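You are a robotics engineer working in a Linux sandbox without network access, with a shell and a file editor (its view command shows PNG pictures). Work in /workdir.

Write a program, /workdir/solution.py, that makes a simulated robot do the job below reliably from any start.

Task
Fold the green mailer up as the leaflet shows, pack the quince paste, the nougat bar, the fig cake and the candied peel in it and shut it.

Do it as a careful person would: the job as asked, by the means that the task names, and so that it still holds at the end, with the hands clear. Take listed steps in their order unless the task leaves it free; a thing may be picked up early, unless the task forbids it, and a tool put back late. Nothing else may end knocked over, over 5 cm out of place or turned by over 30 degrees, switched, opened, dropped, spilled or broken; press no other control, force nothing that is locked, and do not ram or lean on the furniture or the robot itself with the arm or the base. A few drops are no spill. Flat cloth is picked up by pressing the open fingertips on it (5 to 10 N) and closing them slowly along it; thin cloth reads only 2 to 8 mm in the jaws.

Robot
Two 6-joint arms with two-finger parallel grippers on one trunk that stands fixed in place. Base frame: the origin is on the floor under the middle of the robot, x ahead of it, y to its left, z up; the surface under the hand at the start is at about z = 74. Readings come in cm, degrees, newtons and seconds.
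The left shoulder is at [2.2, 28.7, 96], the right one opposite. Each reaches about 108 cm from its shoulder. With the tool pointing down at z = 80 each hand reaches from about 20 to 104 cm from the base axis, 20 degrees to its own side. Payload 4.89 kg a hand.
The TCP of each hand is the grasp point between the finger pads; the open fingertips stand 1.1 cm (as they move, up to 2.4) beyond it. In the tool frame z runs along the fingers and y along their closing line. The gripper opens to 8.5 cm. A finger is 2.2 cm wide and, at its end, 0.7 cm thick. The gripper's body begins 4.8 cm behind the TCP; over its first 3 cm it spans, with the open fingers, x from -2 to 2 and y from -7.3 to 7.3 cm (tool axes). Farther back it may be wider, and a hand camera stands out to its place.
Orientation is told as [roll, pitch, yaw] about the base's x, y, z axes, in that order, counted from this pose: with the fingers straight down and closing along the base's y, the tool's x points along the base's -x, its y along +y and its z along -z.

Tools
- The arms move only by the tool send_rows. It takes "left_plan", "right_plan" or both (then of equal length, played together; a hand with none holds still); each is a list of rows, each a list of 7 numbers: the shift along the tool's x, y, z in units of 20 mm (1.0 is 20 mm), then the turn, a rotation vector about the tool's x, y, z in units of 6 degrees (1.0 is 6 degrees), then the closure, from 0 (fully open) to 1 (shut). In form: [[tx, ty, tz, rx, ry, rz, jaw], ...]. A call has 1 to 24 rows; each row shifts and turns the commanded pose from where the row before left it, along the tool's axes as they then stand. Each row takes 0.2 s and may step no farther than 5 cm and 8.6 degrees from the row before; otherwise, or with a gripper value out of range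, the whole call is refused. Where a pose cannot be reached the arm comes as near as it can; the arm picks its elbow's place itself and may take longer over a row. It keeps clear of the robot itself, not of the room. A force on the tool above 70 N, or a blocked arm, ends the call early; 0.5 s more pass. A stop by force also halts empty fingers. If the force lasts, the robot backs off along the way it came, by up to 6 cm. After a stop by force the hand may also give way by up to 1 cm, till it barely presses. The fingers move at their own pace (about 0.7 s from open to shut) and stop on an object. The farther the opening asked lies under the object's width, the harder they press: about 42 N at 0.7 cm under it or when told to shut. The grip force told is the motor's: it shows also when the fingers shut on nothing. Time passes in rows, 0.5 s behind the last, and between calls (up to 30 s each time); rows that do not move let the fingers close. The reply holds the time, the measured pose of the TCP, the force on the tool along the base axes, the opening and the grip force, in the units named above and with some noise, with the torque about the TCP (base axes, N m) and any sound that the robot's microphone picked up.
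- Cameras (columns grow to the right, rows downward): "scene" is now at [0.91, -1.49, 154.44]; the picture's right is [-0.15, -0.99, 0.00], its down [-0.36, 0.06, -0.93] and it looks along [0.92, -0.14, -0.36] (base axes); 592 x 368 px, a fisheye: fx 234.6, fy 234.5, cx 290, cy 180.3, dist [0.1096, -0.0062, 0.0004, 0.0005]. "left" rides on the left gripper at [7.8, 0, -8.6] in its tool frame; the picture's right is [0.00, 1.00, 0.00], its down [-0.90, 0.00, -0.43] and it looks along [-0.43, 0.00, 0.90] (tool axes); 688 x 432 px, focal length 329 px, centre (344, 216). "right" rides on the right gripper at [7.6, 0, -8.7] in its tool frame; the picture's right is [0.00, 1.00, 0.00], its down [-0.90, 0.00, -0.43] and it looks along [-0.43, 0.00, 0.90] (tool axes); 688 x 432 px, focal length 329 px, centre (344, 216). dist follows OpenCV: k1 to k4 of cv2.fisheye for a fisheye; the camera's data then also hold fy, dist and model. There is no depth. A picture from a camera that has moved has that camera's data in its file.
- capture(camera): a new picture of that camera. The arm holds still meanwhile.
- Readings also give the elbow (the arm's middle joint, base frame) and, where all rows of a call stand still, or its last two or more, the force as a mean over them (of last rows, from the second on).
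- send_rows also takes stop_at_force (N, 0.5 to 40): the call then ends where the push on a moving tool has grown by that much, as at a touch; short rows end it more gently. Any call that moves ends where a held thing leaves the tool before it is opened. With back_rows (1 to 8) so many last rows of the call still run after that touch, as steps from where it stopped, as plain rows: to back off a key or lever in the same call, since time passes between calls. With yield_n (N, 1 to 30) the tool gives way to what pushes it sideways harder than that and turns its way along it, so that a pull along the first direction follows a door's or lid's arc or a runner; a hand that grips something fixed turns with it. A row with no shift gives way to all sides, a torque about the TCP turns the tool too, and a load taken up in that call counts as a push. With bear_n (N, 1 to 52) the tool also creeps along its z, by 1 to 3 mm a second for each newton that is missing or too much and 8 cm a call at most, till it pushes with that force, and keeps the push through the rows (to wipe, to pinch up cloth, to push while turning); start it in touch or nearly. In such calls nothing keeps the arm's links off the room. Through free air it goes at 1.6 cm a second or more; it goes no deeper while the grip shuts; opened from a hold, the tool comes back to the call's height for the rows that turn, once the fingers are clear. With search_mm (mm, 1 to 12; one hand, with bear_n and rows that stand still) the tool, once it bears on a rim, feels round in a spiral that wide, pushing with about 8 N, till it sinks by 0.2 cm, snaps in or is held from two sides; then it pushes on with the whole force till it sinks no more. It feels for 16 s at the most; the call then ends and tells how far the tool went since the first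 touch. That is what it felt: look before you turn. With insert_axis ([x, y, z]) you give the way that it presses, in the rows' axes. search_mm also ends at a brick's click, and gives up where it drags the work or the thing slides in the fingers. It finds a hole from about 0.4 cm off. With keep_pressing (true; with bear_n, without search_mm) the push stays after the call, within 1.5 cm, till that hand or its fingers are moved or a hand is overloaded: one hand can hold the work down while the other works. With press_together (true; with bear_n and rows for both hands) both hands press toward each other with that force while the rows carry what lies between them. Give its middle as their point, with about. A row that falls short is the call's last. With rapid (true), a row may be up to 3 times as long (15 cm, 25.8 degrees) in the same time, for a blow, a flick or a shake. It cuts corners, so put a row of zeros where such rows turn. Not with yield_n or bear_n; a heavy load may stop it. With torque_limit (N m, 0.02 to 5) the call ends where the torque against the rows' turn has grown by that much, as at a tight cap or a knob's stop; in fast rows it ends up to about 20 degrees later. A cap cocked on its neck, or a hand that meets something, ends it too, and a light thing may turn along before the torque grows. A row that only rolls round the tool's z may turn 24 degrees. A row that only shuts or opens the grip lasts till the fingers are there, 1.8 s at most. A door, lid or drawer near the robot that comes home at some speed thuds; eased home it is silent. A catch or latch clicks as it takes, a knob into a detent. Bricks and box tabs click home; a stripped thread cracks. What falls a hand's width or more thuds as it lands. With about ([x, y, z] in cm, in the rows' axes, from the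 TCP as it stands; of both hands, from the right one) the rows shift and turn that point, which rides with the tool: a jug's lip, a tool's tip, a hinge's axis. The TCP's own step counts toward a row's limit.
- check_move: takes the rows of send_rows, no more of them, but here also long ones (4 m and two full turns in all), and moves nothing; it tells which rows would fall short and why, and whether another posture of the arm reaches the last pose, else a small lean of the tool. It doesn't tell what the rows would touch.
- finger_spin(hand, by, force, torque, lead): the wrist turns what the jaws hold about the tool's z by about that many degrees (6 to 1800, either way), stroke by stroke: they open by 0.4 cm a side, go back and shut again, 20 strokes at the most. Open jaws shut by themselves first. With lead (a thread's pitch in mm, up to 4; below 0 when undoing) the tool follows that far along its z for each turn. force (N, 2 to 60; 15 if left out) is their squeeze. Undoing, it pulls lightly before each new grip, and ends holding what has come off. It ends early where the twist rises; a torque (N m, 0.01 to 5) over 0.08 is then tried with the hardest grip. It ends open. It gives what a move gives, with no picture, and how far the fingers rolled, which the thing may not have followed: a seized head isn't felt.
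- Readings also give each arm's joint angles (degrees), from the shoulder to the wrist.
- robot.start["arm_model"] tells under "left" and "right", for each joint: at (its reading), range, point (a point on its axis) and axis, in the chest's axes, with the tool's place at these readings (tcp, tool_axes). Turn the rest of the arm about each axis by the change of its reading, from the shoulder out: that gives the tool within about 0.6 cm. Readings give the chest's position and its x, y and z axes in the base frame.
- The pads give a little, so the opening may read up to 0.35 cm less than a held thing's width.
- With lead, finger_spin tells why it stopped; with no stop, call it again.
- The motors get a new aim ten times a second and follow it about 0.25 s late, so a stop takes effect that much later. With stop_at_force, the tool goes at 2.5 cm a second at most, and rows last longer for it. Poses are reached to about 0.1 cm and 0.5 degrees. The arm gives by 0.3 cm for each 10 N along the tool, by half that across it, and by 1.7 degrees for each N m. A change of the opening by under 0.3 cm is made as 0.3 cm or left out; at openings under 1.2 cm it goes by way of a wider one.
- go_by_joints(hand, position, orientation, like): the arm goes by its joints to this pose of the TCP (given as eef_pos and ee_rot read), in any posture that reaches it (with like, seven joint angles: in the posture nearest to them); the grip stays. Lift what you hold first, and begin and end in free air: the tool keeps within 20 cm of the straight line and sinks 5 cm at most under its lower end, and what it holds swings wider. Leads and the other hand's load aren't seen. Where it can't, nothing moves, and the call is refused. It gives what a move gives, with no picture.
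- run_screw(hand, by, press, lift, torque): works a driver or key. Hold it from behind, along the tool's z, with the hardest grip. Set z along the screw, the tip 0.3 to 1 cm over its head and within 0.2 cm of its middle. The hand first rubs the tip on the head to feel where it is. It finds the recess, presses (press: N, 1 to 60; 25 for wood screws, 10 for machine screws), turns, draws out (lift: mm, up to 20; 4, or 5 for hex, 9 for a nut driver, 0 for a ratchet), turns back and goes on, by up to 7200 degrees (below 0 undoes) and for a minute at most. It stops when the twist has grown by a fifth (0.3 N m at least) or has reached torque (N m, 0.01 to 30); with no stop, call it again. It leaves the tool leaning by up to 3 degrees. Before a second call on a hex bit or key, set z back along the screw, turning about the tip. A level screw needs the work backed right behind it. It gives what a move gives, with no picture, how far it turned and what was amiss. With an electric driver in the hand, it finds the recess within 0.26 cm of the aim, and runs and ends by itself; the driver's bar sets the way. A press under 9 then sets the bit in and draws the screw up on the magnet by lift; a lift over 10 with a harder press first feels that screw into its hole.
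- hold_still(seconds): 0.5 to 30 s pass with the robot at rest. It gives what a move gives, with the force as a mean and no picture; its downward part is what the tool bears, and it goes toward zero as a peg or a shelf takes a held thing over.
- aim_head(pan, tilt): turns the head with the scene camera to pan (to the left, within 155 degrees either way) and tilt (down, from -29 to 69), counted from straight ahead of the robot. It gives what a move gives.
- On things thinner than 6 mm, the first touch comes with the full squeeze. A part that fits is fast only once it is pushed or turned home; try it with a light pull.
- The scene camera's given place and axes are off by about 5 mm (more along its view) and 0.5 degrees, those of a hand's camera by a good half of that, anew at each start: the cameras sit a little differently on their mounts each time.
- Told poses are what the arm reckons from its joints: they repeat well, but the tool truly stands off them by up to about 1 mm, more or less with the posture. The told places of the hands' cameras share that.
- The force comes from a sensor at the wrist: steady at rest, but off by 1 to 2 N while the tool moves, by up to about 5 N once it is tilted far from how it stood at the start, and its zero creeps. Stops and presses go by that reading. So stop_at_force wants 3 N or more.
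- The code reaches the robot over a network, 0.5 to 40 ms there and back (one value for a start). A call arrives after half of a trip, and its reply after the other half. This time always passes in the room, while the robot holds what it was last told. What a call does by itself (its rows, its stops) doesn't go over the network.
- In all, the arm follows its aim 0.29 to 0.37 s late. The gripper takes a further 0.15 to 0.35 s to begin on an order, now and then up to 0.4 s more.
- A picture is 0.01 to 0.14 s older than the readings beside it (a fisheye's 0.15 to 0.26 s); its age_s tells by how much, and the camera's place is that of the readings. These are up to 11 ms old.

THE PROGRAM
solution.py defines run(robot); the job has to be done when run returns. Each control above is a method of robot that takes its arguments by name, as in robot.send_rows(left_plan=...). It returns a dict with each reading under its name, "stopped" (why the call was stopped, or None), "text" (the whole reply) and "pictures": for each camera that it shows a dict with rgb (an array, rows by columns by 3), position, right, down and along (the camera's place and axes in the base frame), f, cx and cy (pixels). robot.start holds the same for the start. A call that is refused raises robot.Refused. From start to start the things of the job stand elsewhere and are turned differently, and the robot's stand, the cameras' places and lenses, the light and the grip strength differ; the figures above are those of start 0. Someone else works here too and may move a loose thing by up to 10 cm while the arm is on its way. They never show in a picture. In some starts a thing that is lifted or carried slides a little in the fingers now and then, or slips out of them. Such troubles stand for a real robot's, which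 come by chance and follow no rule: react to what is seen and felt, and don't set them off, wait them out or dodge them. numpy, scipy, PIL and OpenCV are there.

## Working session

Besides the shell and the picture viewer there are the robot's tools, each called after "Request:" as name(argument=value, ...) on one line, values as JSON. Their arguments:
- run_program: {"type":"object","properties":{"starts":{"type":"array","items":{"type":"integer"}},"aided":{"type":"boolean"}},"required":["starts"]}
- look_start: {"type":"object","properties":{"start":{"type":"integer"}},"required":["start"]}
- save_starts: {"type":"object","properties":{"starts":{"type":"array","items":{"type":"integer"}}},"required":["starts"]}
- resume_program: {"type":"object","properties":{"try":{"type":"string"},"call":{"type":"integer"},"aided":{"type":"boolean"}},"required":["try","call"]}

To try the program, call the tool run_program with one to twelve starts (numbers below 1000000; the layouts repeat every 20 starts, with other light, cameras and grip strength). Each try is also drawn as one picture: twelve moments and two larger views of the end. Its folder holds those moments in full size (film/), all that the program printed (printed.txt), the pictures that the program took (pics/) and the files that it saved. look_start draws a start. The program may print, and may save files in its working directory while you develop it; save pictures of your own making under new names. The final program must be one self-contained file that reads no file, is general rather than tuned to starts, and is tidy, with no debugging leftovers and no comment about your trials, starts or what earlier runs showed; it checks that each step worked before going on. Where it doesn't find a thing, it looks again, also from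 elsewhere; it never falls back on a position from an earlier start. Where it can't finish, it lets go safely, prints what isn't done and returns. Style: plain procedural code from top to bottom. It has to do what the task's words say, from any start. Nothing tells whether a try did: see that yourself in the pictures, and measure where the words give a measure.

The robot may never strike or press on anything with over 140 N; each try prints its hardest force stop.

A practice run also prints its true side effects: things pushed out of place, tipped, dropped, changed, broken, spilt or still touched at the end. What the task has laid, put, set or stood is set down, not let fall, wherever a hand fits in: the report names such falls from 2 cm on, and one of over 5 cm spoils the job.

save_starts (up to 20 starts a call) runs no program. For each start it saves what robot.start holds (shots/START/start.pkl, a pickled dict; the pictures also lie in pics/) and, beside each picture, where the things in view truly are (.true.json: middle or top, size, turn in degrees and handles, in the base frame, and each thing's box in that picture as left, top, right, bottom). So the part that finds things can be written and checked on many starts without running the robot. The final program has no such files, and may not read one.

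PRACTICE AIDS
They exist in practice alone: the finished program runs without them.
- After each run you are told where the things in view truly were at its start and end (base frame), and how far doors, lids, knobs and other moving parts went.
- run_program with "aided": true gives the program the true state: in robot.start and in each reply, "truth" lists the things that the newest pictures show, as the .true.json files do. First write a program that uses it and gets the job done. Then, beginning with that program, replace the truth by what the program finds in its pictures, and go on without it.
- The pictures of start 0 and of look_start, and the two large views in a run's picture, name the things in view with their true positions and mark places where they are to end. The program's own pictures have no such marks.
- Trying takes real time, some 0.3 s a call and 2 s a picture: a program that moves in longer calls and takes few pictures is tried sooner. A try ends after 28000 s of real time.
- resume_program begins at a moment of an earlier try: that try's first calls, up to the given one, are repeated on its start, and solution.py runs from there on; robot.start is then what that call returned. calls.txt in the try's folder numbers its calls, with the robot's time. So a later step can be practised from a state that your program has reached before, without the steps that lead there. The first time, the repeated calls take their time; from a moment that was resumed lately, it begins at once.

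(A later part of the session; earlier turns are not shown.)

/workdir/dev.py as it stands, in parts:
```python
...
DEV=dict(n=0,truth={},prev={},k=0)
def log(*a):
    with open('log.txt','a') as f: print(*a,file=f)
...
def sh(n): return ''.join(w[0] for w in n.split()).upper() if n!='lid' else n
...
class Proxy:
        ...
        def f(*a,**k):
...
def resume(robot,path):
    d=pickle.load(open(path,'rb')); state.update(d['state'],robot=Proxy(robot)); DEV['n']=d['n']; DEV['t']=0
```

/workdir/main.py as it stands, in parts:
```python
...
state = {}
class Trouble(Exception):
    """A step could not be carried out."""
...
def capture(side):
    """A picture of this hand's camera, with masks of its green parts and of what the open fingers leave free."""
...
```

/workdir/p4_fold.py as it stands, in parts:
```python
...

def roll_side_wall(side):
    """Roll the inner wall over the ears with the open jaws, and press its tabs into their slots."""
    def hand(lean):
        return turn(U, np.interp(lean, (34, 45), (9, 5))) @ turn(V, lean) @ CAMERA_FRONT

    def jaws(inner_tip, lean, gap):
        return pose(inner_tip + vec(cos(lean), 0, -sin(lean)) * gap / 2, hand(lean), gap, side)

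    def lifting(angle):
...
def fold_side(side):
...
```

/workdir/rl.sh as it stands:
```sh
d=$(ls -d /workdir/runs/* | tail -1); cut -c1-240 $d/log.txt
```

View /workdir/runs/045_start2/film.png

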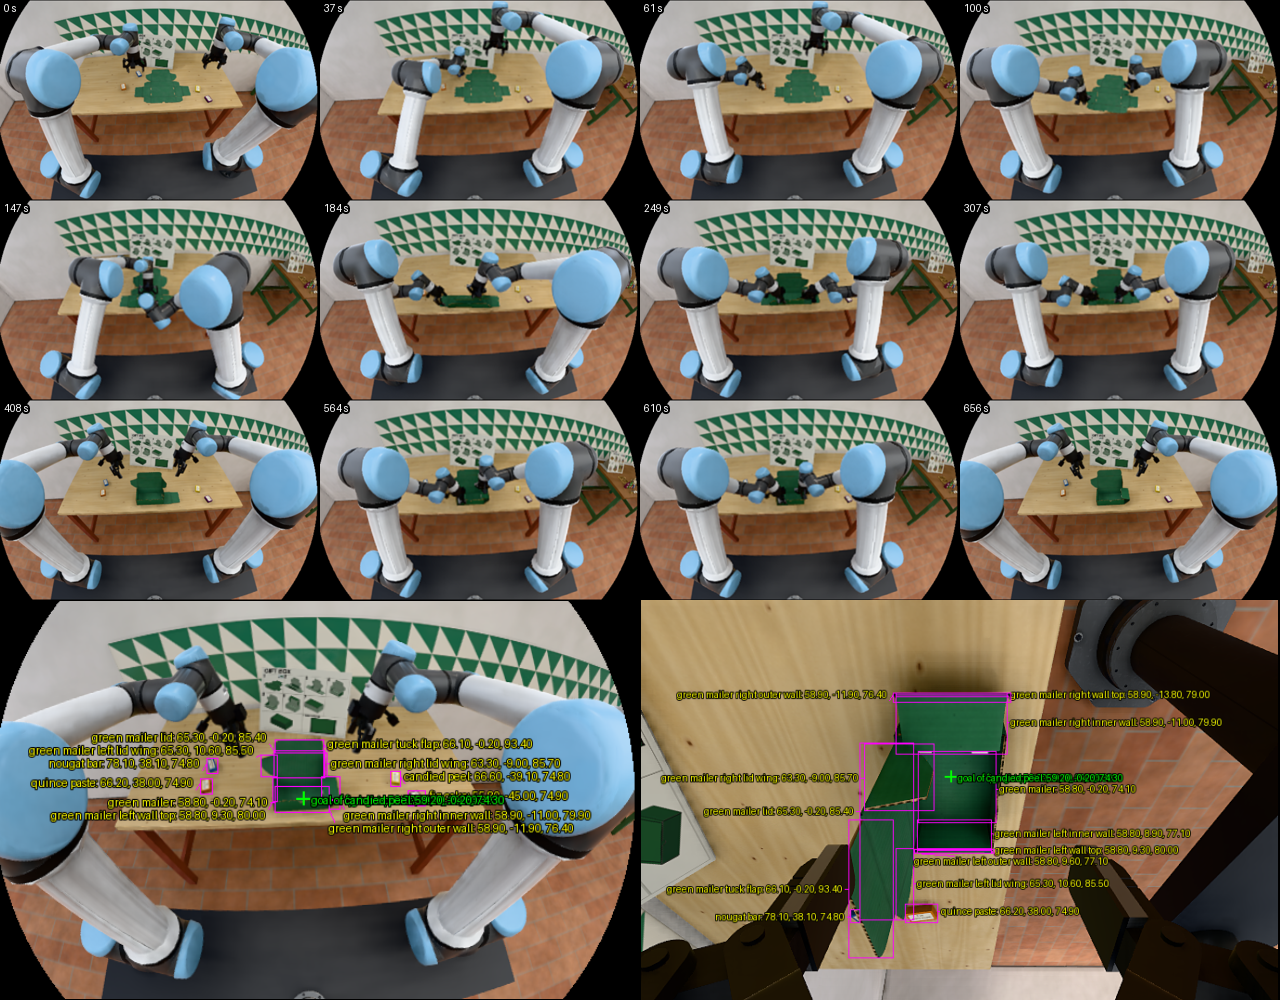

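```bash
cd /workdir && f(){ awk -v a=$2 -v b=$3 '{n=substr($1,2)+0; if(n>=a&&n<=b)print}' runs/$1/trace.txt | sed -e 's/<fold_side:[0-9]*//; s/<fold_box:[0-9]*//; s/roll_side_wall/roll/' | cut -c1-175; }; f 045_start2 171 190; echo; f 045_start11 196 222; python3 - <<'E'
import json,glob
print(sorted(glob.glob('/workdir/runs/045_start11/film/*'))[:14])
print(len(glob.glob('/workdir/runs/045_start11/pics/*.png')), sorted(glob.glob('/workdir/runs/045_start11/pics/*.png'))[-30:])
E
```

```text
#171 [361] roll:781 |l -22.0 0.0 4.5 F -1 -1 -0 g5.51/0 |r 3.7 -5.6 2.6 F 0 1 1 g0.29/21
#172 [363] roll:782 |l -11.0 0.0 7.5 F -3 -1 -0 g5.51/0 |r 3.7 -5.6 2.6 F 2 1 0 g0.29/21
#173 [365] roll:783 |l -8.1 0.0 4.7 F -2 -1 2 g5.57/0 |r 3.7 -5.6 2.6 F 2 1 -0 g0.29/21
#174 [366] roll:785 |l -8.1 -0.0 3.9 F 0 -0 2 g4.67/1 |r 3.7 -5.6 2.6 F 0 1 -1 g0.29/21
#175 [368] roll:785 |l -8.4 0.0 3.4 F 1 -1 3 g3.57/2 |r 3.6 -5.6 2.6 F -1 1 -1 g0.29/22
#176 [371] roll:786 |l -8.3 0.0 1.2 F 3 1 1 g3.28/0 |r 3.6 -5.6 2.6 F -1 1 -1 g0.29/21
#177 [372] roll:789 |l -8.6 0.0 1.5 F 3 0 -1 g2.81/0 |r 3.6 -5.6 2.6 F -2 1 0 g0.32/21
#178 [374] roll:789 |l -8.8 0.0 1.8 F 5 -0 -3 g2.52/4 |r 3.5 -5.6 2.8 F -3 0 2 g0.32/21
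#179 [376] roll:789 |l -9.0 -0.0 2.2 F 4 0 -3 g2.09/7 |r 3.5 -5.6 2.8 F -3 1 3 g0.32/22
#180 [378] roll:789 |l -9.3 -0.0 2.6 F 4 1 -4 g1.59/7 |r 3.5 -5.6 2.8 F -3 0 4 g0.32/21
#181 [379] roll:789 |l -9.5 0.0 2.9 F 4 -1 -4 g1.19/5 |r 3.5 -5.6 2.9 F -3 2 4 g0.32/22
#182 [381] set_jaws:188<roll:790 |l -9.5 0.0 2.8 F 4 -0 -6 g0.96/26 |r 3.6 -5.6 2.9 F -2 1 5 g0.32/21
#183 [384] roll:791 |l -9.4 0.0 1.7 F 3 -3 12 g0.93/26 |r 3.6 -5.7 2.6 F -1 -0 -0 g0.32/21
#184 [387] set_jaws:188<roll:792 |l -9.4 0.0 1.7 F 1 0 -0 g2.03/0 |r 3.6 -5.7 2.6 F -0 0 -0 g0.29/21
#185 [388] roll:793 |l -9.0 0.0 3.0 F 1 1 -1 g2.03/0 |r 3.6 -5.7 2.6 F -0 1 -0 g0.29/21
#186 [390] roll:794 |l -9.0 -0.0 7.9 F 1 0 -0 g2.03/0 |r 3.6 -5.7 2.6 F -0 0 -0 g0.29/21
#187 [392] roll:796 |l -9.4 0.1 6.9 F 1 0 0 g0.00/19 |r 3.6 -5.7 2.6 F -0 0 0 g0.29/21
#188 [394] roll:797 |l -9.3 0.0 6.1 F 1 -4 24 g0.00/15 |r 3.6 -5.7 2.6 F -1 2 -2 g0.29/21 heard: click, click
#189 [395] roll:798 |l -9.4 0.1 7.9 F 1 0 -1 g0.00/19 |r 3.6 -5.7 2.6 F 0 0 0 g0.29/21
#190 [397] roll:801 |l -24.9 -2.9 19.0 F -0 -1 -0 g0.00/19 |r 3.6 -5.7 2.6 F 0 1 0 g0.29/21

#196 [422] roll:781 |l -22.0 0.1 4.5 F -1 2 -1 g5.48/0 |r 3.6 -5.8 2.7 F 0 -0 0 g0.27/37
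#197 [425] roll:782 |l -11.0 -0.0 7.5 F -3 2 -1 g5.48/0 |r 3.6 -5.8 2.8 F 2 -0 -0 g0.27/37
#198 [426] roll:783 |l -8.1 -0.0 4.7 F -3 2 2 g5.51/1 |r 3.6 -5.8 2.7 F 2 0 -1 g0.27/37
#199 [428] roll:785 |l -8.1 -0.0 4.0 F -1 2 3 g4.64/1 |r 3.6 -5.8 2.7 F 0 -1 1 g0.27/37
#200 [430] roll:785 |l -8.3 0.0 3.4 F 1 1 3 g3.48/1 |r 3.6 -5.7 2.7 F -0 0 -1 g0.27/37
#201 [432] roll:786 |l -8.3 0.0 1.2 F 1 0 2 g3.51/1 |r 3.5 -5.8 2.7 F -1 1 -1 g0.27/37
#202 [434] roll:789 |l -8.6 0.1 1.5 F 2 0 0 g2.83/0 |r 3.5 -5.8 2.8 F -2 -0 -0 g0.27/37
#203 [436] roll:789 |l -8.8 0.1 1.8 F 2 1 0 g2.35/1 |r 3.5 -5.8 2.8 F -2 0 0 g0.27/37
#204 [437] roll:789 |l -9.1 0.0 2.2 F 1 1 -1 g1.81/1 |r 3.5 -5.8 2.8 F -2 0 0 g0.27/37
#205 [439] roll:789 |l -9.3 0.0 2.6 F 1 1 -2 g1.24/2 |r 3.5 -5.8 2.8 F -1 -0 2 g0.32/37
#206 [440] roll:789 |l -9.5 0.0 2.8 F 1 1 -4 g1.00/2 |r 3.5 -5.7 2.9 F -1 -0 3 g0.32/37
#207 [443] set_jaws:188<roll:790 |l -9.5 0.1 2.8 F 1 1 -4 g0.92/36 |r 3.5 -5.7 2.9 F -1 -0 4 g0.32/37
#208 [446] roll:791 |l -9.4 0.1 2.2 F 2 -1 24 g0.92/36 |r 3.5 -5.8 2.7 F -2 -0 -1 g0.32/37
#209 [449] set_jaws:188<roll:792 |l -9.4 0.1 2.2 F 1 0 1 g2.00/1 |r 3.5 -5.8 2.7 F -1 1 -1 g0.27/37
#210 [450] roll:793 |l -9.0 -0.0 2.9 F 1 1 -1 g2.05/0 |r 3.5 -5.8 2.8 F -1 -0 -0 g0.27/37
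#211 [452] roll:794 |l -9.0 -0.1 8.0 F 0 1 0 g2.00/0 |r 3.6 -5.8 2.8 F 0 -0 1 g0.27/37
#212 [454] roll:796 |l -9.4 0.0 7.0 F -0 1 1 g0.00/33 |r 3.6 -5.8 2.7 F -0 0 0 g0.27/37
#213 [456] roll:797 |l -9.2 0.0 6.3 F 1 -5 29 g0.00/31 |r 3.6 -5.8 2.7 F -0 2 -2 g0.27/37
#214 [457] roll:798 |l -9.4 -0.0 7.9 F 0 1 -0 g0.00/32 |r 3.6 -5.8 2.8 F -0 -0 1 g0.27/38
#215 [459] roll:796 |l -9.4 -3.0 6.9 F 0 1 1 g0.00/33 |r 3.6 -5.8 2.7 F -0 -0 0 g0.27/37
#216 [462] roll:797 |l -9.3 -3.0 6.2 F 1 -4 31 g0.00/32 |r 3.6 -5.8 2.7 F -1 2 -3 g0.27/37
#217 [463] roll:798 |l -9.5 -3.1 8.0 F -0 1 0 g0.00/33 |r 3.6 -5.8 2.8 F -0 0 0 g0.27/37
#218 [465] roll:796 |l -9.4 1.6 7.0 F 0 1 1 g0.00/32 |r 3.6 -5.8 2.7 F -0 0 -0 g0.27/37
#219 [468] roll:797 |l -9.2 1.6 6.2 F 1 -2 28 g0.00/31 |r 3.6 -5.8 2.7 F -1 2 -2 g0.27/37
#220 [469] roll:798 |l -9.4 1.6 8.1 F -0 1 -0 g0.00/33 |r 3.6 -5.8 2.7 F -0 1 0 g0.27/37
#221 [471] roll:801 |l -25.0 -2.9 19.1 F -1 1 -0 g0.00/33 |r 3.5 -5.8 2.7 F -0 0 -0 g0.27/37
#222 [473] set_jaws:188<let_go:716 |l -25.0 -2.9 19.1 F -0 1 -0 g0.00/33 |r 3.6 -5.8 2.8 F -0 0 -0 g3.40/0
['/workdir/runs/045_start11/film/00_0s.png', '/workdir/runs/045_start11/film/01_42s.png', '/workdir/runs/045_start11/film/02_80s.png', '/workdir/runs/045_start11/film/03_119s.png', '/workdir/runs/045_start11/film/04_173s.png', '/workdir/runs/045_start11/film/05_247s.png', '/workdir/runs/045_start11/film/06_369s.png', '/workdir/runs/045_start11/film/07_482s.png', '/workdir/runs/045_start11/film/08_615s.png', '/workdir/runs/045_start11/film/09_714s.png', '/workdir/runs/045_start11/film/10_828s.png', '/workdir/runs/045_start11/film/11_890s.png']
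81 ['/workdir/runs/045_start11/pics/266_scene.png', '/workdir/runs/045_start11/pics/302_right.png', '/workdir/runs/045_start11/pics/303_left.png', '/workdir/runs/045_start11/pics/305_scene.png', '/workdir/runs/045_start11/pics/347_right.png', '/workdir/runs/045_start11/pics/348_left.png', '/workdir/runs/045_start11/pics/350_scene.png', '/workdir/runs/045_start11/pics/385_right.png', '/workdir/runs/045_start11/pics/386_left.png', '/workdir/runs/045_start11/pics/388_scene.png', '/workdir/runs/045_start11/pics/391_left.png', '/workdir/runs/045_start11/pics/402_right.png', '/workdir/runs/045_start11/pics/403_left.png', '/workdir/runs/045_start11/pics/405_scene.png', '/workdir/runs/045_start11/pics/408_left.png', '/workdir/runs/045_start11/pics/419_right.png', '/workdir/runs/045_start11/pics/420_left.png', '/workdir/runs/045_start11/pics/422_scene.png', '/workdir/runs/045_start11/pics/425_right.png', '/workdir/runs/045_start11/pics/436_right.png', '/workdir/runs/045_start11/pics/437_left.png', '/workdir/runs/045_start11/pics/439_scene.png', '/workdir/runs/045_start11/pics/442_right.png', '/workdir/runs/045_start11/pics/453_right.png', '/workdir/runs/045_start11/pics/454_left.png', '/workdir/runs/045_start11/pics/457_right.png', '/workdir/runs/045_start11/pics/458_left.png', '/workdir/runs/045_start11/pics/462_right.png', '/workdir/runs/045_start11/pics/463_left.png', '/workdir/runs/045_start11/pics/465_scene.png']
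```

```bash
cd /workdir && ls runs/045_start11/pics/*.png | sed 's/.*\///' | tr '\n' ' '; ls runs/045_start11/*.pkl | sed 's/.*\///' | tr '\n' ' '; python3 m2.py 2 runs/045_start11/pics/21[0-9]_{left,right}.png runs/045_start11/pics/26[0-9]_{left,right}.png 2>&1 | tail -1; cat m2.py
```

```text
000_left.png 000_right.png 000_scene.png 002_right.png 003_left.png 005_right.png 006_left.png 009_right.png 010_left.png 012_right.png 013_left.png 016_right.png 017_left.png 019_right.png 020_left.png 023_left.png 037_left.png 051_right.png 065_right.png 066_left.png 068_right.png 069_left.png 072_right.png 073_left.png 082_right.png 083_left.png 093_right.png 094_left.png 102_right.png 103_left.png 113_right.png 114_left.png 123_right.png 124_left.png 147_right.png 148_left.png 150_scene.png 164_right.png 165_left.png 167_scene.png 176_right.png 177_left.png 179_scene.png 197_right.png 198_left.png 200_scene.png 218_right.png 219_left.png 221_scene.png 263_right.png 264_left.png 266_scene.png 302_right.png 303_left.png 305_scene.png 347_right.png 348_left.png 350_scene.png 385_right.png 386_left.png 388_scene.png 391_left.png 402_right.png 403_left.png 405_scene.png 408_left.png 419_right.png 420_left.png 422_scene.png 425_right.png 436_right.png 437_left.png 439_scene.png 442_right.png 453_right.png 454_left.png 457_right.png 458_left.png 462_right.png 463_left.png 465_scene.png s0000_calibrate.pkl s0000_make_room.pkl s0018_set_aside.pkl s0029_set_aside.pkl s0040_set_aside.pkl s0057_place_blank.pkl s0060_slide_blank.pkl s0067_slide_blank.pkl s0076_slide_blank.pkl s0083_slide_blank.pkl s0092_slide_blank.pkl s0100_fold_front_wall.pkl s0101_start_back_crease.pkl s0122_fold_back_wall.pkl s0122_look.pkl s0137_look.pkl s0137_slide_box.pkl s0148_fold_ears.pkl s0148_look.pkl s0167_fold_ears.pkl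 s0167_look.pkl s0186_fold_side.pkl s0186_look.pkl s0228_fold_side.pkl s0228_look.pkl s0265_fold_side.pkl s0265_look.pkl s0308_fold_side.pkl s0308_look.pkl s0345_look.pkl s0345_pack.pkl s0362_look.pkl s0362_pack.pkl s0379_look.pkl s0379_pack.pkl s0396_look.pkl s0396_pack.pkl s0421_look.pkl import sys
from PIL import Image,ImageDraw
fs=sys.argv[2:]; cols=int(sys.argv[1])
M=Image.new('RGB',(688*cols,432*((len(fs)+cols-1)//cols)))
for i,f in enumerate(fs):
    im=Image.open(f).convert('RGB').rotate(180); ImageDraw.Draw(im).text((4,4),f,fill='yellow'); M.paste(im,((i%cols)*688,(i//cols)*432))
M.save('pics/a.png')
```

```bash
cd /workdir && python3 m2.py 2 runs/045_start11/pics/{219_left,218_right,264_left,263_right}.png
```

```text
(no output)
```

View /workdir/pics/a.png

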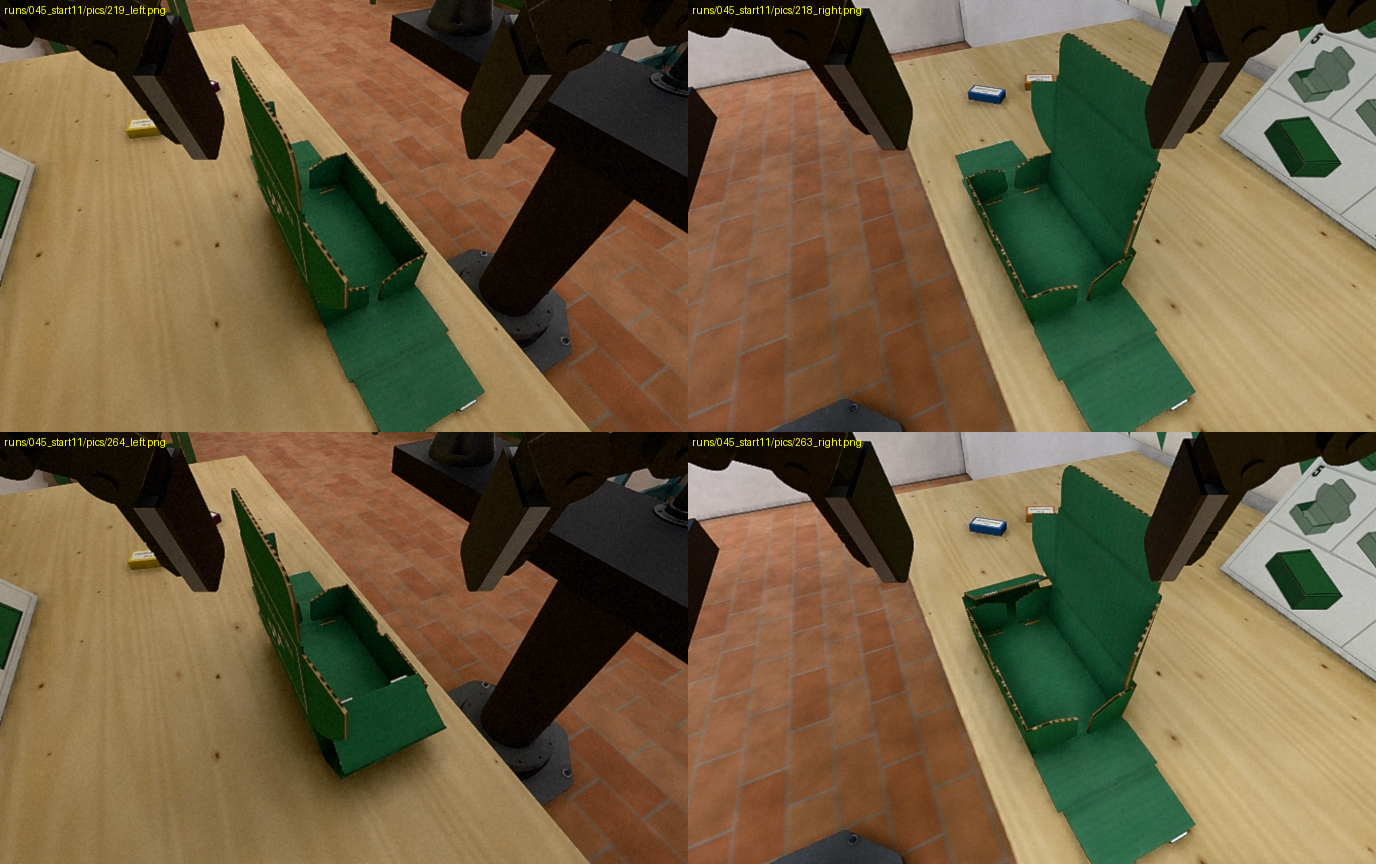

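```bash
cd /workdir && cat >> dev.py <<'E'
def snap(cams,names,tag=''):
    T={}
    for c in cams:
        for t in state['robot'].capture(camera=c).get('truth',[]): T[t['name'].replace('green mailer ','')]=t
    log(f"#{DEV['n']}",tag,' '.join(f"{sh(n)}={t['now']:.0f}" for n,t in sorted(T.items()) if 'now' in t and any(k in n for k in names)),
        (f"tilt {T['green mailer']['tilt']}" if T.get('green mailer',{}).get('tilt') else ''))
def snapping(func,cams,names):
    mv=move
    def m(*a,**k):
        r=mv(*a,**k); fr=inspect.stack(0)
        if any(f.function==func for f in fr[1:3]): snap(cams,names,open('trace.txt').read().strip().split('\n')[-1].split('<')[0].split(']')[-1]+' |'+open('trace.txt').read().strip().split('\n')[-1].split('|',1)[1][:90])
        return r
    globals()['move']=m
E
cat > solution.py <<'E'
exec(compile(open('/workdir/dev.py').read(),'dev.py','exec'))
def run(robot):
    resume(robot,'/workdir/runs/045_start11/s0186_fold_side.pkl')
    snapping('roll_side_wall',['right'],['left','front wall','back wall'])
    try: fold_side(-1)
    except Exception: log(traceback.format_exc()[-600:])
E
sed -n '186,188p' runs/045_start11/calls.txt | cut -c1-150
```

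```text
186 399.4 s capture
187 401.3 s send_rows
188 403.8 s send_rows
```

Request:
resume_program(try="045_start11", call=186, aided=true)

```text
start 11: the program ran to its end; ended at 474 s after 64 calls; force stops 2, the hardest at 70 N; side effects: none; picture: runs/046_start11/film.png
truly, at the start (base frame, cm): green mailer middle [74.6, -6.2, 74.1], turned 96.0 degrees; quince paste middle [88.6, 13.8, 74.9], turned -25.0 degrees; green mailer inside top [74.2, -6.3, 74.3], turned 96.0 degrees; nougat bar middle [75.2, 23.8, 74.8], turned -43.0 degrees; fig cake middle [66.4, -48.5, 74.9], turned -53.0 degrees; candied peel middle [88.5, -32.6, 74.8], turned 165.0 degrees; green mailer left lid wing middle [58.9, -18.8, 74.1], turned to 0.0 degrees (shut 90.0, open 0.0); green mailer right back ear middle [65.0, 4.8, 74.1], turned to 0.0 degrees (shut 90.0, open 0.0); green mailer right lid wing middle [56.5, 2.7, 74.1], turned to 0.0 degrees (shut 90.0, open 0.0); green mailer right inner wall middle [72.6, 12.8, 74.1], turned to 0.0 degrees (shut 90.0, open 0.0); green mailer right wall top middle [72.9, 9.6, 74.1], turned to 0.0 degrees (shut 90.0, open 0.0); green mailer left back ear middle [67.6, -19.1, 74.1], turned to 0.0 degrees (shut 90.0, open 0.0); green mailer right outer wall middle [73.3, 6.4, 74.1], turned to -0.0 degrees (shut 90.0, open 0.0); green mailer tuck flap middle [49.8, -8.9, 74.1], turned to -0.0 degrees (shut 90.0, open 0.0); green mailer lid middle [57.8, -8.1, 74.1], turned to -0.0 degrees (shut 90.0, open 0.0); green mailer left inner wall middle [76.7, -25.3, 74.1], turned to 0.0 degrees (shut 90.0, open 0.0)
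truly, at the end (base frame, cm): green mailer middle [59.2, 0.0, 74.1], turned -91.0 degrees; quince paste middle [77.9, 38.1, 74.9], turned -25.0 degrees; green mailer inside top [59.6, 0.0, 74.3], turned -91.0 degrees; nougat bar middle [66.0, 38.2, 74.8], turned -43.0 degrees; fig cake middle [66.4, -48.5, 74.9], turned -53.0 degrees; green mailer right lid wing middle [63.6, -10.0, 85.5], turned to 54.1 degrees (shut 90.0, open 0.0); green mailer right front ear middle [55.6, -9.5, 77.1], turned to 87.0 degrees (shut 90.0, open 0.0); green mailer tuck flap middle [65.4, 0.0, 93.4], turned to 1.0 degrees (shut 90.0, open 0.0); green mailer lid middle [65.4, 0.0, 85.4], turned to 5.1 degrees (shut 90.0, open 0.0); green mailer front wall middle [53.3, 0.1, 77.0], turned to 84.8 degrees (shut 90.0, open 0.0); green mailer right back ear middle [62.5, -9.8, 77.1], turned to 82.6 degrees (shut 90.0, open 0.0); green mailer right outer wall middle [59.0, -12.7, 74.2], turned to 0.8 degrees (shut 90.0, open 0.0); green mailer right wall top middle [59.0, -15.9, 74.2], turned to 0.7 degrees (shut 90.0, open 0.0); green mailer back wall middle [65.1, 0.0, 77.1], turned to 84.5 degrees (shut 90.0, open 0.0); green mailer right inner wall middle [58.9, -19.1, 74.4], turned to 0.6 degrees (shut 90.0, open 0.0); green mailer left lid wing middle [65.0, 10.7, 85.5], turned to 13.5 degrees (shut 90.0, open 0.0)
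truly, parts that move: green mailer left lid wing turns from 90 (shut) to 0 (open) degrees: 0 at the start, -0.1 to 13.5 on the way, 13.5 at the end; green mailer right back ear turns from 90 (shut) to 0 (open) degrees: 0 at the start, -50.7 to 141.3 on the way, 82.6 at the end; green mailer right lid wing turns from 90 (shut) to 0 (open) degrees: 0 at the start, 0 to 94.7 on the way, 54.1 at the end; green mailer right inner wall turns from 90 (shut) to 0 (open) degrees: 0 at the start, 0 to 0.9 on the way, 0.6 at the end; green mailer right wall top turns from 90 (shut) to 0 (open) degrees: 0 at the start, -0.1 to 0.9 on the way, 0.7 at the end; green mailer left back ear turns from 90 (shut) to 0 (open) degrees: 0 at the start, -50.7 to 149.2 on the way, 87.7 at the end; green mailer right outer wall turns from 90 (shut) to 0 (open) degrees: -0 at the start, -0 to 11.8 on the way, 0.8 at the end; green mailer tuck flap turns from 90 (shut) to 0 (open) degrees: -0 at the start, -0 to 1.2 on the way, 1 at the end
```

```bash
cd /workdir && sh rl.sh | sed 's/roll_side_wall/r/'
```

```text
#197  r:781 |l -22.0 -0.1 4.5 F -0 2 -1 g5.48/0 |r 3.6 -5.8 2.7 F -1 0 -1 g0.27/36 BW=78 FW=90 LIW=1 LOW=39 LWT=1 
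#199  r:782 |l -11.0 -0.2 7.5 F -3 2 -1 g5.48/0 |r 3.6 -5.8 2.8 F 2 0 -0 g0.27/37 FW=90 LBE=90 LFE=90 LIW=7 LLW=14 LOW=90 LWT=9 
#201  r:783 |l -8.0 -0.2 4.7 F -2 2 2 g5.51/1 |r 3.6 -5.8 2.7 F 2 -0 -2 g0.27/37 FW=90 LBE=96 LFE=90 LIW=14 LLW=14 LOW=90 LWT=69 
#203  r:785 |l -8.1 -0.2 4.0 F -1 1 4 g4.64/2 |r 3.6 -5.8 2.7 F 1 -1 -0 g0.27/37 FW=90 LBE=97 LFE=90 LIW=36 LLW=14 LOW=90 LWT=74 
#205  r:785 |l -8.3 -0.2 3.3 F 0 2 3 g3.48/1 |r 3.6 -5.8 2.7 F -1 0 -1 g0.27/36 FW=90 LBE=93 LFE=90 LIW=67 LLW=14 LOW=90 LWT=70 
#207  r:786 |l -8.2 -0.2 1.2 F 1 1 1 g3.51/0 |r 3.6 -5.8 2.7 F -1 -0 -1 g0.27/37 BW=81 FW=90 LBE=89 LFE=89 LIW=85 LLW=14 LOW=88 LWT=68 
#209  r:789 |l -8.6 -0.1 1.5 F 1 0 0 g2.83/1 |r 3.5 -5.8 2.7 F -1 -0 0 g0.27/37 BW=81 FW=90 LBE=89 LFE=89 LIW=93 LLW=14 LOW=89 LWT=66 
#211  r:789 |l -8.8 -0.2 1.8 F 1 2 -1 g2.27/1 |r 3.5 -5.8 2.8 F -1 -1 -0 g0.32/37 BW=81 FW=90 LBE=89 LFE=90 LIW=98 LLW=14 LOW=89 LWT=66 
  !! #212 r:789<fold_side:810 stopped in row 5 (left hand): the held thing left the tool; the commanded pose is now the measured one
#214  r:789 |l -9.0 -0.0 2.3 F 1 1 -1 g1.81/1 |r 3.5 -5.7 2.8 F -1 0 0 g0.27/37 FW=90 LBE=89 LFE=90 LIW=105 LLW=14 LOW=89 LWT=63 tilt 1
#216  r:789 |l -9.3 -0.0 2.6 F 2 0 -3 g1.27/2 |r 3.5 -5.6 2.9 F -2 1 2 g0.27/37 FW=91 LBE=90 LFE=90 LIW=111 LLW=14 LOW=90 LWT=64 tilt 1
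#218  r:789 |l -9.4 0.0 2.9 F 1 -0 -2 g0.97/2 |r 3.5 -5.7 2.8 F -1 1 1 g0.27/37 FW=92 LBE=90 LFE=90 LIW=116 LLW=14 LOW=90 LWT=63 tilt 2
#220  set_jaws:188 |l -9.5 -0.0 2.9 F 2 1 -2 g0.92/37 |r 3.5 -5.7 2.8 F -1 -0 1 g0.27/37 FW=92 LBE=90 LFE=90 LIW=116 LLW=14 LOW=90 LWT=63 tilt 2
  !! #221 r:791<fold_side:810 stopped in row 11 (left hand): the force on the tool changed by as much as was asked; the commanded pose now lies on the row's line, as far along as the tool got
#222  r:791 |l -9.4 0.1 2.5 F 0 0 2 g0.92/37 |r 3.5 -5.7 2.7 F -1 1 -1 g0.27/37 stopped in row 11 (left FW=90 LBE=90 LFE=90 LIW=116 LLW=14 LOW=90 LWT=64 
#224  set_jaws:188 |l -9.4 0.1 2.5 F 2 -0 2 g2.00/0 |r 3.5 -5.7 2.7 F -1 1 -1 g0.27/37 FW=90 LBE=89 LFE=90 LIW=108 LLW=14 LOW=89 LWT=62 
#226  r:793 |l -9.0 -0.0 2.9 F 1 1 -0 g2.05/1 |r 3.5 -5.7 2.7 F -1 -0 -0 g0.27/37 FW=90 LBE=89 LFE=89 LIW=103 LLW=14 LOW=89 LWT=59 
#228  r:794 |l -9.0 0.0 7.9 F 0 1 0 g2.00/0 |r 3.5 -5.7 2.7 F 0 0 2 g0.27/37 FW=90 LBE=88 LFE=87 LIW=68 LLW=14 LOW=52 LWT=39 
#230  r:796 |l -9.4 0.0 7.0 F 1 1 2 g0.00/33 |r 3.5 -5.7 2.7 F -0 -0 1 g0.27/37 FW=90 LBE=88 LFE=86 LIW=73 LLW=14 LOW=50 LWT=40 
#232  r:797 |l -9.2 0.1 6.3 F 1 -6 29 g0.00/32 |r 3.5 -5.7 2.7 F -0 1 -0 g0.27/37 FW=90 LBE=92 LFE=86 LIW=77 LLW=14 LOW=51 LWT=42 
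#234  r:798 |l -9.4 0.1 7.9 F 0 1 0 g0.00/34 |r 3.5 -5.7 2.7 F 0 -0 2 g0.27/37 FW=90 LBE=88 LFE=86 LIW=68 LLW=14 LOW=50 LWT=39 
#236  r:796 |l -9.4 -2.9 7.0 F -0 1 1 g0.00/33 |r 3.5 -5.7 2.7 F -0 0 1 g0.27/37 FW=90 LBE=88 LFE=86 LIW=73 LLW=14 LOW=50 LWT=40 
#238  r:797 |l -9.2 -2.9 6.3 F 2 -4 31 g0.00/32 |r 3.5 -5.7 2.7 F -1 1 0 g0.27/37 FW=90 LBE=93 LFE=86 LIW=78 LLW=14 LOW=51 LWT=42 
#240  r:798 |l -9.4 -3.0 8.0 F 0 1 0 g0.00/34 |r 3.5 -5.7 2.7 F -0 -0 0 g0.27/37 FW=90 LBE=88 LFE=86 LIW=68 LLW=14 LOW=49 LWT=39 
#242  r:796 |l -9.3 1.6 7.0 F -0 1 1 g0.00/33 |r 3.5 -5.7 2.7 F -0 0 1 g0.27/37 FW=90 LBE=88 LFE=86 LIW=73 LLW=14 LOW=49 LWT=40 
#244  r:797 |l -9.3 1.7 6.3 F 1 -3 29 g0.00/32 |r 3.5 -5.7 2.7 F -1 2 -0 g0.27/37 FW=90 LBE=89 LFE=86 LIW=79 LLW=14 LOW=49 LWT=42 
#246  r:798 |l -9.4 1.6 8.0 F 0 1 0 g0.00/33 |r 3.5 -5.7 2.7 F -0 0 0 g0.27/37 FW=90 LBE=88 LFE=86 LIW=68 LLW=14 LOW=48 LWT=39 
#248  r:801 |l -25.0 -3.0 19.0 F 0 1 -1 g0.00/33 |r 3.5 -5.7 2.7 F -0 0 -0 g0.27/37 BW=85 FW=90 LFE=86 LIW=68 
```

```bash
cd /workdir && cat > solution.py <<'E'
exec(compile(open('/workdir/dev.py').read(),'dev.py','exec'))
def run(robot):
    resume(robot,'/workdir/runs/045_start4/s0190_fold_side.pkl')
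    snapping('roll_side_wall',['left'],['right','front wall','back wall','lid'])
    _sj=set_jaws
    def stop(*a):
        if a==(1,0): raise Trouble('x')
        _sj(*a)
    globals()['set_jaws']=stop
    try: fold_side(1)
    except Exception: log(traceback.format_exc()[-100:])
E
cat dry.py | head -90
```

```text
import pickle,numpy as np,copy
from scipy.spatial.transform import Rotation as Rot
from scipy.spatial import cKDTree
R0=np.diag([-1.,1,-1])
ST=pickle.load(open('/workdir/shots/2/start.pkl','rb'))
IDX=[0,1,3,4,5,6]
class Arm:
    def __init__(s,h):
        m=ST['arm_model'][h]; s.h=h
        s.q0=np.array(m['at'])[IDX]; s.rng=np.array(m['range'])[IDX]
        s.pt=np.array(m['point'])[IDX]+[0,0,96]; s.ax=np.array(m['axis'])[IDX]; s.ax/=np.linalg.norm(s.ax,axis=1)[:,None]
        s.tcp=np.array(m['tcp'])+[0,0,96]; s.R=Rot.from_matrix(np.array(m['tool_axes']).T).as_matrix(); s.q=s.q0.copy()
    def fk(s,q):
        R=np.eye(3); t=np.zeros(3); P=[]; Ax=[]
        for i in range(6):
            P.append(R@s.pt[i]+t); Ax.append(R@s.ax[i])
            r=Rot.from_rotvec(Ax[-1]*np.radians(q[i]-s.q0[i])).as_matrix()
            R=r@R; t=r@(t-P[-1])+P[-1]
        return R@s.tcp+t,R@s.R,np.array(P),np.array(Ax)
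    def ik(s,p,R):
        q=s.q.copy()
        for _ in range(40):
            p0,Ra,P,Ax=s.fk(q)
            e=np.r_[p-p0,30*Rot.from_matrix(R@Ra.T).as_rotvec()]
            if np.linalg.norm(e)<.02: break
            J=np.r_[np.cross(Ax,p0-P).T,30*Ax.T]
            d=np.degrees(J.T@np.linalg.solve(J@J.T+.5*np.eye(6),e))
            q=np.clip(q+d*min(1,15/np.abs(d).max()),s.rng[:,0],s.rng[:,1])
        s.q=q; s.err=np.linalg.norm(e)
    def caps(s):
        p,R,P,Ax=s.fk(s.q); z=R[:,2]; w=p-24.2*z
        el=P[2]+Ax[2]*((P[1]-P[2])@Ax[2])
        u=(P[4]-P[3]); u/=np.linalg.norm(u); v=w-P[4]; v/=np.linalg.norm(v)
        return {'upper':(P[1],el,6),'elbow':(el,P[2],6.2),'fore':(P[2],P[3],4.5),'w1':(P[3]-u*2.5,P[4],4.2),'w2':(P[4]-v*2.5,w,4.2),'w3':(w-z*3,p-15*z,4.)}
def boxpts(c,h,d=.5):
    g=[np.linspace(-a,a,max(2,int(2*a/d)+1)) for a in h]
    P=np.stack(np.meshgrid(*g,indexing='ij'),-1).reshape(-1,3)
    return P[(np.abs(np.abs(P)-h)<1e-6).any(1)]+c
HC={}
def handpts(gap):
    k=round(gap*4)/4
    if k in HC: return HC[k]
    s=k/2; t=np.sqrt(5.75**2-(s-.57)**2)-3.32; P=[]; N=[]
    for d in np.arange(0,9.1,.4):
        o=np.interp(d,[0,.8,3.75,5.1,8.8],[s+.7,s+1.25,s+1.4,s+3.15,max(6.2,min(7.3,s+4.5))]); i=s if d<3.75 else np.interp(d,[3.75,7],[s,0])
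        xw=np.interp(d,[0,3.75,4.2,7,7.5],[1.1,1.1,1.5,1.95,1.95])
        for sg in(-1,1):
            for y in np.linspace(i,o,max(2,int((o-i)/.6)+1)):
                for x in(-xw,0,xw): P.append([x,sg*y,t-d]); N.append('finger')
    for nm,c,h in(('body',[0,0,-7.5],[2,4.5,1.6]),('body',[0,0,-12],[3.75,3.9,3.2]),('cam',[8.1,0,-9.7],[1.7,1.5,1.6]),('cam',[5.5,0,-11.3],[1.8,.7,1]),('block',[-4.7,0,-10],[1.1,1.9,1.9])):
        b=boxpts(np.array(c),np.array(h),.7); P+=list(b); N+=[nm]*len(b)
    HC[k]=np.array(P),np.array(N); return HC[k]
class Refused(Exception): pass
class Fake:
    Refused=Refused
    def __init__(s,verbose=True):
        s.arm={h:Arm(h) for h in('left','right')}; s.pose={h:list(s.arm[h].fk(s.arm[h].q)[:2]) for h in s.arm}
        s.gap={h:8.5 for h in s.arm}; s.t=0; s.reset(); s.start=s.reply(); s.obst=None
    def reset(s): s.w={}
    def note(s,k,v,info=''):
        if k not in s.w or v<s.w[k][0]: s.w[k]=(v,info)
    def report(s):
        o=' '.join(f'{k}={v:.1f}{"("+i+")" if i else ""}' for k,(v,i) in sorted(s.w.items())); s.reset(); return o
    def reply(s):
        r=dict(stopped=None,text='',clock=s.t,pictures={})
        for h in s.arm:
            p,R=s.pose[h]; r[h+'_eef_pos']=list(p); r[h+'_ee_rot']=list(Rot.from_matrix(R@R0).as_euler('xyz',degrees=True))
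            r[h+'_finger_gap']=s.gap[h]; r[h+'_contact_force']=[0,0,0]; r[h+'_finger_force']=0; r[h+'_torque']=[0,0,0]
        return r
    def cloud(s,h):
        p,R=s.pose[h]; P,N=handpts(s.gap[h]); P=P@R.T+p; rad=np.zeros(len(P)); P=[P]; N=[N]; rad=[rad]
        for n,(a,b,r) in s.arm[h].caps().items():
            k=int(np.linalg.norm(b-a)/1.5)+2; P.append(np.linspace(a,b,k)); N.append([n]*k); rad.append([r]*k)
        return np.concatenate(P),np.concatenate(N),np.concatenate(rad)
    def check(s):
        C={h:s.cloud(h) for h in s.arm}
        (P,N,r),(Q,M,t)=C['left'],C['right']
        for rr in np.unique(t):
            k=np.where(t==rr)[0]; d,i=cKDTree(Q[k]).query(P); d=d-r-rr; j=d.argmin(); s.note('gap',d[j],N[j]+'-'+M[k[i[j]]])
        for h,(P,N,r) in C.items():
            a=s.arm[h]; z=np.where((N!='finger')&(P[:,0]+r>getattr(s,'edge',0)),P[:,2]-r-74,99); j=z.argmin(); s.note('tab',z[j],h[0]+N[j])
            m=np.minimum(a.q-a.rng[:,0],a.rng[:,1]-a.q); s.note('lim',m.min(),h[0]+str(m.argmin()))
            s.note('sing',min(abs(a.q[4]),180-abs(a.q[4])),h[0])
            if a.err>.1: s.note('ERR',-a.err,h[0])
            if s.obst is not None:
                for nm,O in s.obst().items():
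                    d,i=cKDTree(O).query(P); d=d-r; j=d.argmin(); s.note(nm+h[0],d[j],N[j])
    def send_rows(s,left_plan=None,right_plan=None,**kw):
        plans={h:p for h,p in(('left',left_plan),('right',right_plan)) if p}
        for i in range(len(next(iter(plans.values())))):
```

Request:
resume_program(try="045_start4", call=190, aided=true)

```text
start 4: the program ran to its end; ended at 447 s after 31 calls; force stops 0; side effects: gift box front is still touched; gift box right dust is still touched; gift box right side is still touched; gift box right inner is still touched; picture: runs/047_start4/film.png
truly, at the start (base frame, cm): green mailer middle [54.4, -8.0, 74.1], turned -87.0 degrees; quince paste middle [74.0, 30.1, 74.9], turned -173.0 degrees; green mailer inside top [54.8, -8.0, 74.3], turned -87.0 degrees; nougat bar middle [69.8, 16.0, 74.8], turned 44.0 degrees; fig cake middle [83.1, -26.7, 74.9], turned 17.0 degrees; candied peel middle [55.7, -36.5, 74.8], turned 34.0 degrees; green mailer left inner wall middle [53.4, 11.1, 74.1], turned to 0.0 degrees (shut 90.0, open 0.0); green mailer left wall top middle [53.5, 7.9, 74.1], turned to 0.0 degrees (shut 90.0, open 0.0); green mailer left outer wall middle [53.7, 4.7, 74.1], turned to -0.0 degrees (shut 90.0, open 0.0); green mailer right inner wall middle [55.4, -27.2, 74.1], turned to 0.0 degrees (shut 90.0, open 0.0); green mailer right wall top middle [55.2, -24.0, 74.1], turned to 0.0 degrees (shut 90.0, open 0.0); green mailer right outer wall middle [55.1, -20.8, 74.1], turned to -0.0 degrees (shut 90.0, open 0.0); green mailer left back ear middle [62.1, 4.4, 74.1], turned to 0.0 degrees (shut 90.0, open 0.0); green mailer left front ear middle [45.3, 3.5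, 74.1], turned to -0.0 degrees (shut 90.0, open 0.0); green mailer right front ear middle [46.6, -20.4, 74.1], turned to -0.0 degrees (shut 90.0, open 0.0); green mailer right back ear middle [63.4, -19.5, 74.1], turned to 0.0 degrees (shut 90.0, open 0.0)
truly, at the end (base frame, cm): green mailer middle [54.7, 0.3, 74.2], turned -89.0 degrees; quince paste middle [76.8, 38.2, 74.9], turned -173.0 degrees; green mailer inside top [55.1, 0.3, 74.4], turned -89.0 degrees; candied peel middle [55.7, -36.5, 74.8], turned 34.0 degrees; green mailer right wall top middle [54.9, -9.4, 80.0], turned to 97.2 degrees (shut 90.0, open 0.0); green mailer right outer wall middle [54.9, -9.6, 77.2], turned to 87.2 degrees (shut 90.0, open 0.0); green mailer right inner wall middle [54.9, -6.3, 79.4], turned to 7.6 degrees (shut 90.0, open 0.0); green mailer right front ear middle [51.8, -9.2, 77.0], turned to 89.3 degrees (shut 90.0, open 0.0); green mailer right back ear middle [58.2, -9.1, 77.1], turned to 89.2 degrees (shut 90.0, open 0.0); green mailer front wall middle [49.1, 0.2, 77.1], turned to 90.1 degrees (shut 90.0, open 0.0); green mailer left wall top middle [54.6, 9.9, 79.9], turned to 92.7 degrees (shut 90.0, open 0.0); green mailer left outer wall middle [54.6, 10.2, 77.1], turned to 89.5 degrees (shut 90.0, open 0.0); green mailer back wall middle [60.5, 0.4, 77.1], turned to 87.6 degrees (shut 90.0, open 0.0); green mailer lid middle [61.0, 0.5, 85.5], turned to -1.7 degrees (shut 90.0, open 0.0); green mailer tuck flap middle [61.5, 0.6, 93.5], turned to 0.9 degrees (shut 90.0, open 0.0); leaflet middle [96.9, 0.6, 87.3], turned -86.0 degrees
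truly, parts that move: green mailer left inner wall turns from 90 (shut) to 0 (open) degrees: 0 at the start, 0 to 109.8 on the way, 86.6 at the end; green mailer left wall top turns from 90 (shut) to 0 (open) degrees: 0 at the start, -0.6 to 99.5 on the way, 92.7 at the end; green mailer left outer wall turns from 90 (shut) to 0 (open) degrees: -0 at the start, -0.1 to 90.4 on the way, 89.5 at the end; green mailer right inner wall turns from 90 (shut) to 0 (open) degrees: 0 at the start, 0 to 11 on the way, 7.6 at the end; green mailer right wall top turns from 90 (shut) to 0 (open) degrees: 0 at the start, 0 to 100 on the way, 97.2 at the end; green mailer right outer wall turns from 90 (shut) to 0 (open) degrees: -0 at the start, -0 to 90.4 on the way, 87.2 at the end; green mailer left back ear turns from 90 (shut) to 0 (open) degrees: 0 at the start, -53.9 to 146.3 on the way, 89.5 at the end; green mailer left front ear turns from 90 (shut) to 0 (open) degrees: -0 at the start, -17.1 to 146.2 on the way, 89.5 at the end
```

```bash
cd /workdir && sh rl.sh | sed 's/roll_side_wall/r/'; ls $(ls -d runs/* | tail -1)/pics/*.png | sed 's/.*\///' | tr '\n' ' '
```

```text
#201  r:781 |l -3.5 -5.6 2.8 F 0 -0 3 g0.27/29 |r 22.0 0.0 4.5 F -0 -1 0 g5.53/0 BW=88 FW=90 RIW=1 ROW=39 RWT=1 
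#203  r:782 |l -3.6 -5.6 2.8 F -3 0 2 g0.32/29 |r 11.0 0.1 7.7 F 4 -0 2 g5.59/0 FW=90 RBE=90 RFE=90 RIW=2 RLW=92 ROW=90 RWT=5 
#205  r:783 |l -3.7 -5.6 2.8 F -5 -0 -0 g0.32/29 |r 8.0 0.1 5.0 F 1 -0 6 g5.97/3 FW=90 RBE=90 RFE=90 RIW=10 ROW=90 RWT=32 
#207  r:785 |l -3.6 -5.7 2.7 F -4 -1 2 g0.32/29 |r 8.2 0.2 4.3 F 3 1 6 g5.12/2 FW=90 RBE=90 RFE=90 RIW=9 ROW=90 RWT=43 
#209  r:785 |l -3.6 -5.7 2.8 F -5 -2 1 g0.32/29 |r 8.6 0.1 3.7 F 4 1 6 g4.28/14 FW=90 RBE=89 RFE=89 RIW=9 ROW=86 RWT=68 
#211  r:786 |l -3.7 -5.7 2.7 F -6 -2 0 g0.32/29 |r 8.5 0.2 1.9 F 9 1 15 g4.08/10 FW=90 RBE=90 RFE=90 RIW=11 ROW=90 RWT=100 
#213  r:789 |l -3.6 -5.7 2.8 F -4 -2 1 g0.27/29 |r 8.6 0.2 2.0 F 1 2 6 g4.08/11 FW=90 RBE=90 RFE=90 RIW=11 ROW=90 RWT=100 
#215  r:789 |l -3.5 -5.7 2.8 F 0 -2 0 g0.27/29 |r 8.8 0.1 2.2 F -1 0 3 g3.88/5 FW=90 RBE=90 RFE=90 RIW=10 ROW=90 RWT=99 
#217  r:789 |l -3.5 -5.6 2.8 F 2 -0 -0 g0.27/29 |r 9.0 0.0 2.5 F -3 -0 2 g3.67/12 FW=90 RBE=89 RFE=89 RIW=8 ROW=89 RWT=98 
#219  r:789 |l -3.6 -5.6 2.8 F -1 -1 0 g0.27/30 |r 9.3 -0.0 2.8 F 0 -0 -1 g3.49/11 FW=90 RBE=89 RFE=89 RIW=8 ROW=88 RWT=98 
#221  r:789 |l -3.6 -5.6 2.8 F -0 0 1 g0.27/29 |r 9.5 0.0 3.1 F 0 -1 -1 g3.49/11 FW=90 RBE=89 RFE=89 RIW=8 RLW=103 ROW=87 RWT=97 
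TROUBLE fold_side x
 stop
    if a==(1,0): raise Trouble('x')
                 ^^^^^^^^^^^^^^^^^^
<run_path>.Trouble: x

228_scene.png 240_left.png 242_left.png 244_left.png 246_left.png 248_left.png 250_left.png 252_left.png 254_left.png 256_left.png 258_left.png 261_left.png 
```

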